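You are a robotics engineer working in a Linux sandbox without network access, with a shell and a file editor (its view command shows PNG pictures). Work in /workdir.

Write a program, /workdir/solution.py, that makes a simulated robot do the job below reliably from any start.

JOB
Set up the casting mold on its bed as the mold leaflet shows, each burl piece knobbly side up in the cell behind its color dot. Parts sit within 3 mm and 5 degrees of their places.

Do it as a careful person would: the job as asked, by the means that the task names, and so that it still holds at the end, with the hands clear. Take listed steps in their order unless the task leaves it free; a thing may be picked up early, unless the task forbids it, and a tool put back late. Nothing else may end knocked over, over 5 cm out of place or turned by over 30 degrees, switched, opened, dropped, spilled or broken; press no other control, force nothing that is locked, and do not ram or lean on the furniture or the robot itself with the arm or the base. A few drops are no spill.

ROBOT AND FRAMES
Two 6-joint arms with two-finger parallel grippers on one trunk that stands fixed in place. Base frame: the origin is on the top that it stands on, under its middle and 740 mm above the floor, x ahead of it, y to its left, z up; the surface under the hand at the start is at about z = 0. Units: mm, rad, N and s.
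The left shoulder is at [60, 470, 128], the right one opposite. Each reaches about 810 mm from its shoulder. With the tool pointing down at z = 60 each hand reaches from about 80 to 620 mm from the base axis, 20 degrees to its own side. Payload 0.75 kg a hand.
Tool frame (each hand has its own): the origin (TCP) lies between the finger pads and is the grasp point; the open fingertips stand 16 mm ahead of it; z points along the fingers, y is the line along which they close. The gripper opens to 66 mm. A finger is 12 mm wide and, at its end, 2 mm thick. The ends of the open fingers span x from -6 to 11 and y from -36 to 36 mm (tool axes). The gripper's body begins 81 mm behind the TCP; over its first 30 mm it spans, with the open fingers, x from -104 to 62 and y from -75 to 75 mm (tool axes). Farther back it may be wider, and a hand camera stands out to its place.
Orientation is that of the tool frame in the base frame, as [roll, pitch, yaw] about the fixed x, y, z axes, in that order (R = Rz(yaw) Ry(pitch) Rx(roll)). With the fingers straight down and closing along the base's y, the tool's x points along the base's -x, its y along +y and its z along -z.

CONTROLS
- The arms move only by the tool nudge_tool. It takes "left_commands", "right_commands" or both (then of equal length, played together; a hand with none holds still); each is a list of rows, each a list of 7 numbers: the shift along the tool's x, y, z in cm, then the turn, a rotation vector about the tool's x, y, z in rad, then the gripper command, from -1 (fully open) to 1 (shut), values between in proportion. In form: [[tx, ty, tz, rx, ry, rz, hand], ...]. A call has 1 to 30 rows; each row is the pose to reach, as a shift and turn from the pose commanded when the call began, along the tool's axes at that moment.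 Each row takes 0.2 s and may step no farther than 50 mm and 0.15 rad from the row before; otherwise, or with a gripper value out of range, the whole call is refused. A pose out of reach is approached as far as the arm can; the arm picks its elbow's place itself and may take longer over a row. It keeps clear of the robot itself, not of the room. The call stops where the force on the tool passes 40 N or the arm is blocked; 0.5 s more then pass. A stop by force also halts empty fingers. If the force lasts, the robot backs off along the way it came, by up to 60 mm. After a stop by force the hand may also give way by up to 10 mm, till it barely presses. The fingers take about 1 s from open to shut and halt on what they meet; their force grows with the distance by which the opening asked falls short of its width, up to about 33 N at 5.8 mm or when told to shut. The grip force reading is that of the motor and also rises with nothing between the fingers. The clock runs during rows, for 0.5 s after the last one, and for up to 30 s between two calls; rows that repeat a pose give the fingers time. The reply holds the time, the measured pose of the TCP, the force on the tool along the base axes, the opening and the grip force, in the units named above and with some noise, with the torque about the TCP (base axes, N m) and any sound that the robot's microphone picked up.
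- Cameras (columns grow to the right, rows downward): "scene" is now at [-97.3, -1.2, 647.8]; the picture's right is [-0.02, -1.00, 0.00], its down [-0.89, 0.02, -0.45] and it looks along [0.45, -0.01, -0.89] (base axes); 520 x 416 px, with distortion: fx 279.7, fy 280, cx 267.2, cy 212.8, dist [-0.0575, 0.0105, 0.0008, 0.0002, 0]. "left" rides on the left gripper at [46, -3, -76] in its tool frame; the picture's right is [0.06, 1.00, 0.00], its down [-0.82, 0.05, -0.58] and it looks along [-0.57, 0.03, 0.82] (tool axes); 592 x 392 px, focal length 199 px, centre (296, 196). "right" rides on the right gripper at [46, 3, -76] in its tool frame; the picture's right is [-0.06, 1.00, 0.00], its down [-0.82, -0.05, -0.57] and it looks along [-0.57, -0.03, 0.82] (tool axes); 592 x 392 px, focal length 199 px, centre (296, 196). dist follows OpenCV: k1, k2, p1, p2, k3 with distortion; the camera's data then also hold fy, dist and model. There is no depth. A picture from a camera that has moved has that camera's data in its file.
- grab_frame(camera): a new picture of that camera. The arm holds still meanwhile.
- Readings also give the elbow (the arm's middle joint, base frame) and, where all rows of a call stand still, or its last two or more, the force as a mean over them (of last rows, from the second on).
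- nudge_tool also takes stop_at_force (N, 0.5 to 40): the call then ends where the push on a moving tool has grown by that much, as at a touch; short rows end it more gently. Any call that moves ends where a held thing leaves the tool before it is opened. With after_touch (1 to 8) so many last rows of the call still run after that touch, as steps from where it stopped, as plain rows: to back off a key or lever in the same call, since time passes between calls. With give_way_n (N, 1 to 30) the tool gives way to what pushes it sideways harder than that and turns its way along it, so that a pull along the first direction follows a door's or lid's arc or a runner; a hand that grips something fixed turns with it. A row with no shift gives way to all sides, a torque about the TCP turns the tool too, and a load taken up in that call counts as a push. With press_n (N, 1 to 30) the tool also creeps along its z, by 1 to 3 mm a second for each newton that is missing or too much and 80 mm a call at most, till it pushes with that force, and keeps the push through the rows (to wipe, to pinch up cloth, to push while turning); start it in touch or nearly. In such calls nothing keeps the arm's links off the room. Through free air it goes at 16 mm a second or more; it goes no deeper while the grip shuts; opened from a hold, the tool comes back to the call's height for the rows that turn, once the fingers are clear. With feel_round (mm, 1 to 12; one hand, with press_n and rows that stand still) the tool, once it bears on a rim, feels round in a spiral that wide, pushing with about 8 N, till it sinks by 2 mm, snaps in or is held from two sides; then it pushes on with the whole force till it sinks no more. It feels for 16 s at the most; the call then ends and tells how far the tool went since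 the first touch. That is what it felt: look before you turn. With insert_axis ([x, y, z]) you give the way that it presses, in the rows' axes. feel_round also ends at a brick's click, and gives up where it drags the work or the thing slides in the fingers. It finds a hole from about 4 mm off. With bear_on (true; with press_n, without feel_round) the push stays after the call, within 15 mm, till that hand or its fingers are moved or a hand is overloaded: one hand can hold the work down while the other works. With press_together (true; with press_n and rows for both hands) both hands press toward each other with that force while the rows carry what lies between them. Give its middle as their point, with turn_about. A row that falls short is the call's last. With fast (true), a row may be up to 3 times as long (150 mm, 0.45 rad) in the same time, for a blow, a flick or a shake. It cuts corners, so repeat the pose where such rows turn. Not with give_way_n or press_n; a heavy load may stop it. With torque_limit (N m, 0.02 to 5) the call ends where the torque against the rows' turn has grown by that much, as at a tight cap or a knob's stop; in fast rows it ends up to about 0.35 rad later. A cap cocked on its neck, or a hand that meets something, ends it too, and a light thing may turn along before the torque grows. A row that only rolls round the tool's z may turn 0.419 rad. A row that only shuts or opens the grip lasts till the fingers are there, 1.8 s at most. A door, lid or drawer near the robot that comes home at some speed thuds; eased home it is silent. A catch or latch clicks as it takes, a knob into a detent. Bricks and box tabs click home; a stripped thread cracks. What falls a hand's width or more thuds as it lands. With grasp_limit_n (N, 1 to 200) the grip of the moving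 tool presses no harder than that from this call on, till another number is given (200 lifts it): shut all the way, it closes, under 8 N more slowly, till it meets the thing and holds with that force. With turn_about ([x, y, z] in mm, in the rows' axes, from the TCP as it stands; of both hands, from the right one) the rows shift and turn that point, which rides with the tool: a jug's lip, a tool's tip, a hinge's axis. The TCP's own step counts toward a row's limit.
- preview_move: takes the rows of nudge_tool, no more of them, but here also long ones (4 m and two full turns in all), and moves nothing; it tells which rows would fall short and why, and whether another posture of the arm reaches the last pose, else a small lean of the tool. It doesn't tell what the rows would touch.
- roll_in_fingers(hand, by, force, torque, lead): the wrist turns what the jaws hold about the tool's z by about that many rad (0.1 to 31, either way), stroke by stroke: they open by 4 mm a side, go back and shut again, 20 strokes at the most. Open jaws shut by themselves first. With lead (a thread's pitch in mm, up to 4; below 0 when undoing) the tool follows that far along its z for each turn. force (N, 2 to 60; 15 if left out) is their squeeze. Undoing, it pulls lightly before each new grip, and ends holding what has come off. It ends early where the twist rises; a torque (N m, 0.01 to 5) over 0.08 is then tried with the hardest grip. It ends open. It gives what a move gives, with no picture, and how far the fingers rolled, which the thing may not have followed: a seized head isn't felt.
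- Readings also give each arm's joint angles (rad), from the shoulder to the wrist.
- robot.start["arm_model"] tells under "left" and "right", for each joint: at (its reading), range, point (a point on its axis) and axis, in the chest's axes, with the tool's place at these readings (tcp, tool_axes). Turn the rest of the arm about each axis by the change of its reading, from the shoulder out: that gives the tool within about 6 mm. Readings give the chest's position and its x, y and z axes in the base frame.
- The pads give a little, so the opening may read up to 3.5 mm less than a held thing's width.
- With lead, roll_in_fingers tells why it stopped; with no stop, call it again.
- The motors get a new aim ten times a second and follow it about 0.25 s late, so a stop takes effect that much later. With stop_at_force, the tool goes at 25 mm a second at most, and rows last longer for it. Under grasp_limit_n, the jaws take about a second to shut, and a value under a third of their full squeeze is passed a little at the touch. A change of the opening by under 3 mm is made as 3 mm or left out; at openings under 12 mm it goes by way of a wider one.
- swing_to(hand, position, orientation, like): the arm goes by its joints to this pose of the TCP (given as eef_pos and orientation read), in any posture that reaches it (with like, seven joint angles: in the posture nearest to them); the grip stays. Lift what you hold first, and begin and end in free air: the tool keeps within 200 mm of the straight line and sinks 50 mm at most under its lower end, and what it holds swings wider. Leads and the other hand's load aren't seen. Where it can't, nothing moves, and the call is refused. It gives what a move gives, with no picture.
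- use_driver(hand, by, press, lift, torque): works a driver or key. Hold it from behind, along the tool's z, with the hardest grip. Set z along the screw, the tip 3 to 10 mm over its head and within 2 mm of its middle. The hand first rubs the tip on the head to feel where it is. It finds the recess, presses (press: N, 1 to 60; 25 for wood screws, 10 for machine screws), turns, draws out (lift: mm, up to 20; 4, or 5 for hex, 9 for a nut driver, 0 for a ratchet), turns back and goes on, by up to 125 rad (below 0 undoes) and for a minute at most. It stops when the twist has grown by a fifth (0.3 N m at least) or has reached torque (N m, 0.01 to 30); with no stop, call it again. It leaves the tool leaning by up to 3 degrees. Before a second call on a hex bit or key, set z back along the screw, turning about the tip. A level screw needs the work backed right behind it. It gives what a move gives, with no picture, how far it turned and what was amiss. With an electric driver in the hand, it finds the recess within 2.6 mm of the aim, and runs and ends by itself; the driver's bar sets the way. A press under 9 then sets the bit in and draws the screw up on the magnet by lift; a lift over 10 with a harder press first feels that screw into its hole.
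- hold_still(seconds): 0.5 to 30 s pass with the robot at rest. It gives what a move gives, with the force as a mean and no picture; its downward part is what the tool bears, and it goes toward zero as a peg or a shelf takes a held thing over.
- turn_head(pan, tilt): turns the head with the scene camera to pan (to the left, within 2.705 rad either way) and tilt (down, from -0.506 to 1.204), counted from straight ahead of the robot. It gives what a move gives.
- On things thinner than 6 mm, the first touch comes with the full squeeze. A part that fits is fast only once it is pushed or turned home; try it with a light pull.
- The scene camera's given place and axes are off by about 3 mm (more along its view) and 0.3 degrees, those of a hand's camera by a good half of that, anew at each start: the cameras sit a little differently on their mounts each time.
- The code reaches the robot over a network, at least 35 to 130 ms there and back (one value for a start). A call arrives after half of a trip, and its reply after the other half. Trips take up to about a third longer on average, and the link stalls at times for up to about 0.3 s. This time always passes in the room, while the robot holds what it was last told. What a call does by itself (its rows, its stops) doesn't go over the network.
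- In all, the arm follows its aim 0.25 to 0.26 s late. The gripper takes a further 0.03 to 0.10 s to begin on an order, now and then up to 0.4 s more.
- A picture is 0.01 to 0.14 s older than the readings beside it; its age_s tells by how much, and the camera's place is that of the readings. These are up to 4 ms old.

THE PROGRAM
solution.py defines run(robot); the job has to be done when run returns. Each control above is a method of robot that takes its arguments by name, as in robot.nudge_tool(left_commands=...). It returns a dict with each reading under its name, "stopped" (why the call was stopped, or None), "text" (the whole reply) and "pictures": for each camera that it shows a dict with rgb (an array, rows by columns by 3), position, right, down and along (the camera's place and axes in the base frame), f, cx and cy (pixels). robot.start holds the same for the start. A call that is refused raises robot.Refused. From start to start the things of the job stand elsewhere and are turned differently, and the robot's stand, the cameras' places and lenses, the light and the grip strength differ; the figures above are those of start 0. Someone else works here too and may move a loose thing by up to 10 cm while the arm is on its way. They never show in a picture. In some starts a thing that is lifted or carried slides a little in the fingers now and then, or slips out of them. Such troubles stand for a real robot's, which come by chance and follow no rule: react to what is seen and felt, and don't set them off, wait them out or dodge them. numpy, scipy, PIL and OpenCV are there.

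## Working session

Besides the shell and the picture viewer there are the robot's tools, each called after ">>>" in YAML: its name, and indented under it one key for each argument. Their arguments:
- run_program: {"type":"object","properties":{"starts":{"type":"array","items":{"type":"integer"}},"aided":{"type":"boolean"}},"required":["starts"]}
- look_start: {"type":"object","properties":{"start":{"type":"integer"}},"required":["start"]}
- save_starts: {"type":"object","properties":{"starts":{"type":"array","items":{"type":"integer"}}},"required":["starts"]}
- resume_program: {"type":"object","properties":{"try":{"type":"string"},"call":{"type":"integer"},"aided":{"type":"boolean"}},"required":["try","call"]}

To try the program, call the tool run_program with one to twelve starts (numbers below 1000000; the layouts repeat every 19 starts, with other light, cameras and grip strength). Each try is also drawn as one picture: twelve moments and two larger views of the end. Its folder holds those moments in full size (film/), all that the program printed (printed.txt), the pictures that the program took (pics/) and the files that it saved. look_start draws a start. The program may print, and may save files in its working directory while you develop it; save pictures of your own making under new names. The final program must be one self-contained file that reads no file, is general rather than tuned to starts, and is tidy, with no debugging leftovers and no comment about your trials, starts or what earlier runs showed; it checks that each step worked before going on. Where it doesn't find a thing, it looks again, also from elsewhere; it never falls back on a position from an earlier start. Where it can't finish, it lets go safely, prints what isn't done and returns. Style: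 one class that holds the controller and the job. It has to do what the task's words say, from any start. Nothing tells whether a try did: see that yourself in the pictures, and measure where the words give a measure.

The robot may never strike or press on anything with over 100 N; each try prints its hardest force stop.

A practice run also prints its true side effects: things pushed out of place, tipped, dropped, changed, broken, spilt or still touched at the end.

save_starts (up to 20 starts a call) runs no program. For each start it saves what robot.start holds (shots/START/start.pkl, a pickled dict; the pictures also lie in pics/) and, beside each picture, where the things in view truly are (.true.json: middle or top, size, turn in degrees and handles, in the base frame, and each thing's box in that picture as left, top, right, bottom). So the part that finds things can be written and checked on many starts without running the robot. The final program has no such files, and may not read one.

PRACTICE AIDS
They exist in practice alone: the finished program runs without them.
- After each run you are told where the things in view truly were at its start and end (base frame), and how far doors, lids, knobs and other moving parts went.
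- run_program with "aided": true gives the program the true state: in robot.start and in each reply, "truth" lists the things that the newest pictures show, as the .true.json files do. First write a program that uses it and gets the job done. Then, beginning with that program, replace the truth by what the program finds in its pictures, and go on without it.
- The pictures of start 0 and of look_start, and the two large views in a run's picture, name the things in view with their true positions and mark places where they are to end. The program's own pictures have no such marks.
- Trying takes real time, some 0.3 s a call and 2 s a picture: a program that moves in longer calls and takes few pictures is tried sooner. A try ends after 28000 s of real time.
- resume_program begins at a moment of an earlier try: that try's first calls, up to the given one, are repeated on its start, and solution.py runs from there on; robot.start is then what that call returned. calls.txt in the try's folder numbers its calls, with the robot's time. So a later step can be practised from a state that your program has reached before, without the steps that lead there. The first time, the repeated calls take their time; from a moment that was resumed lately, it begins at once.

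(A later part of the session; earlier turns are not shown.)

View /workdir/tmp/s181.png

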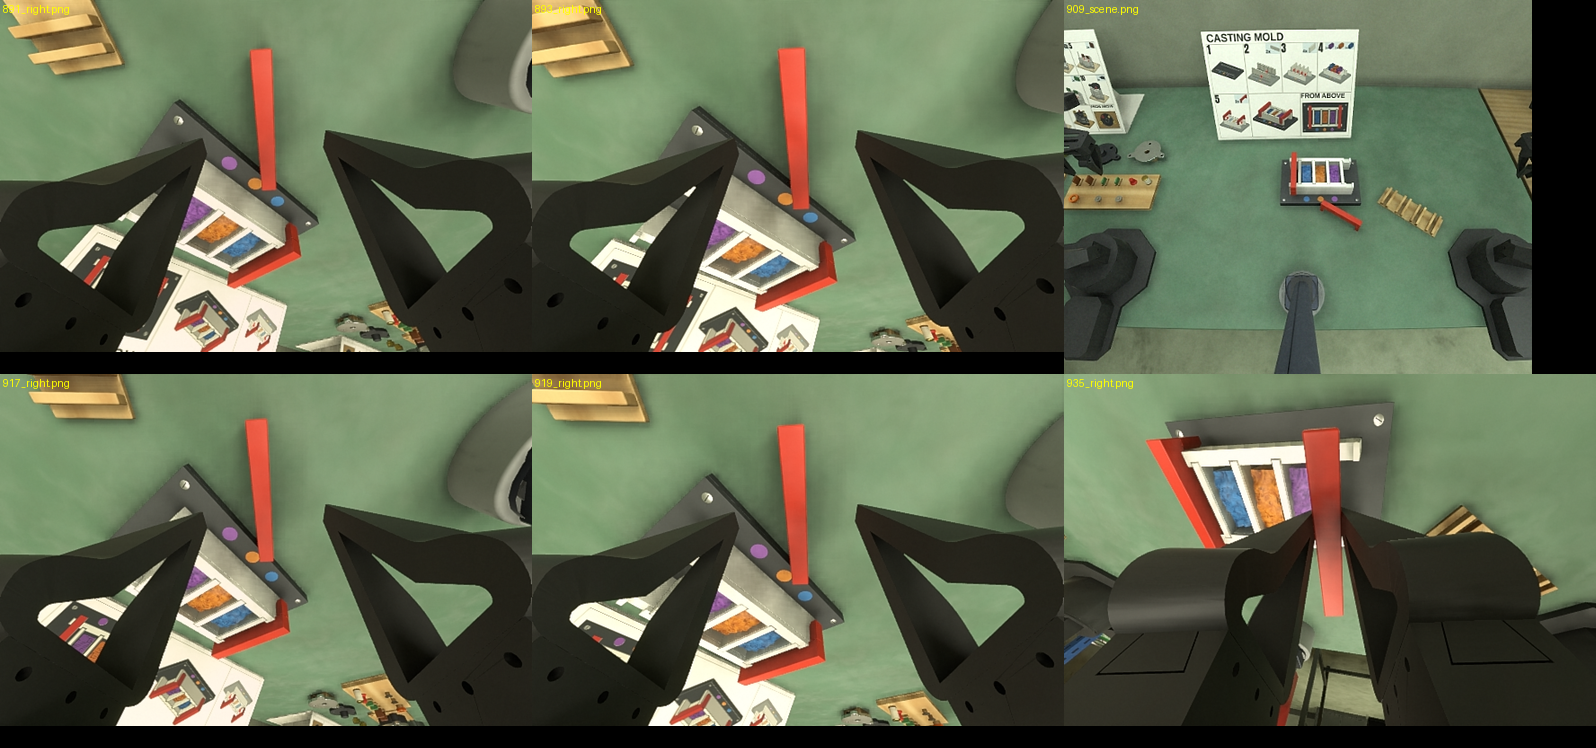

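View /workdir/tmp/s175.png

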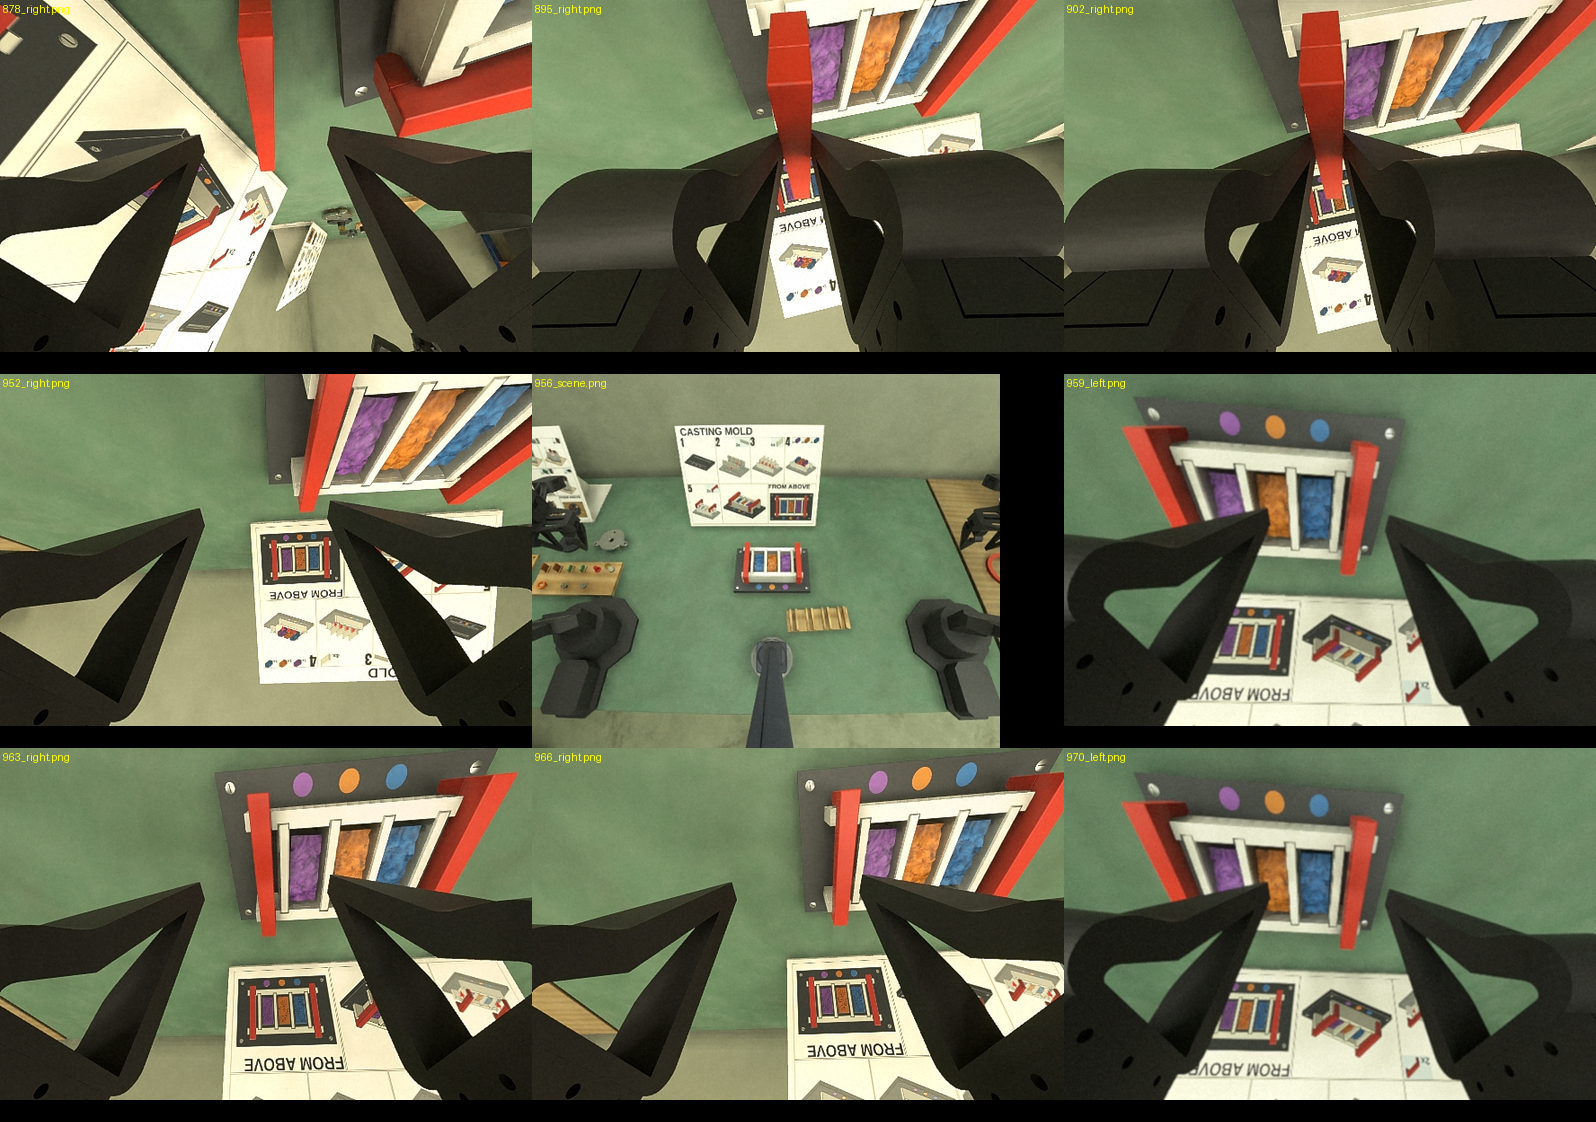

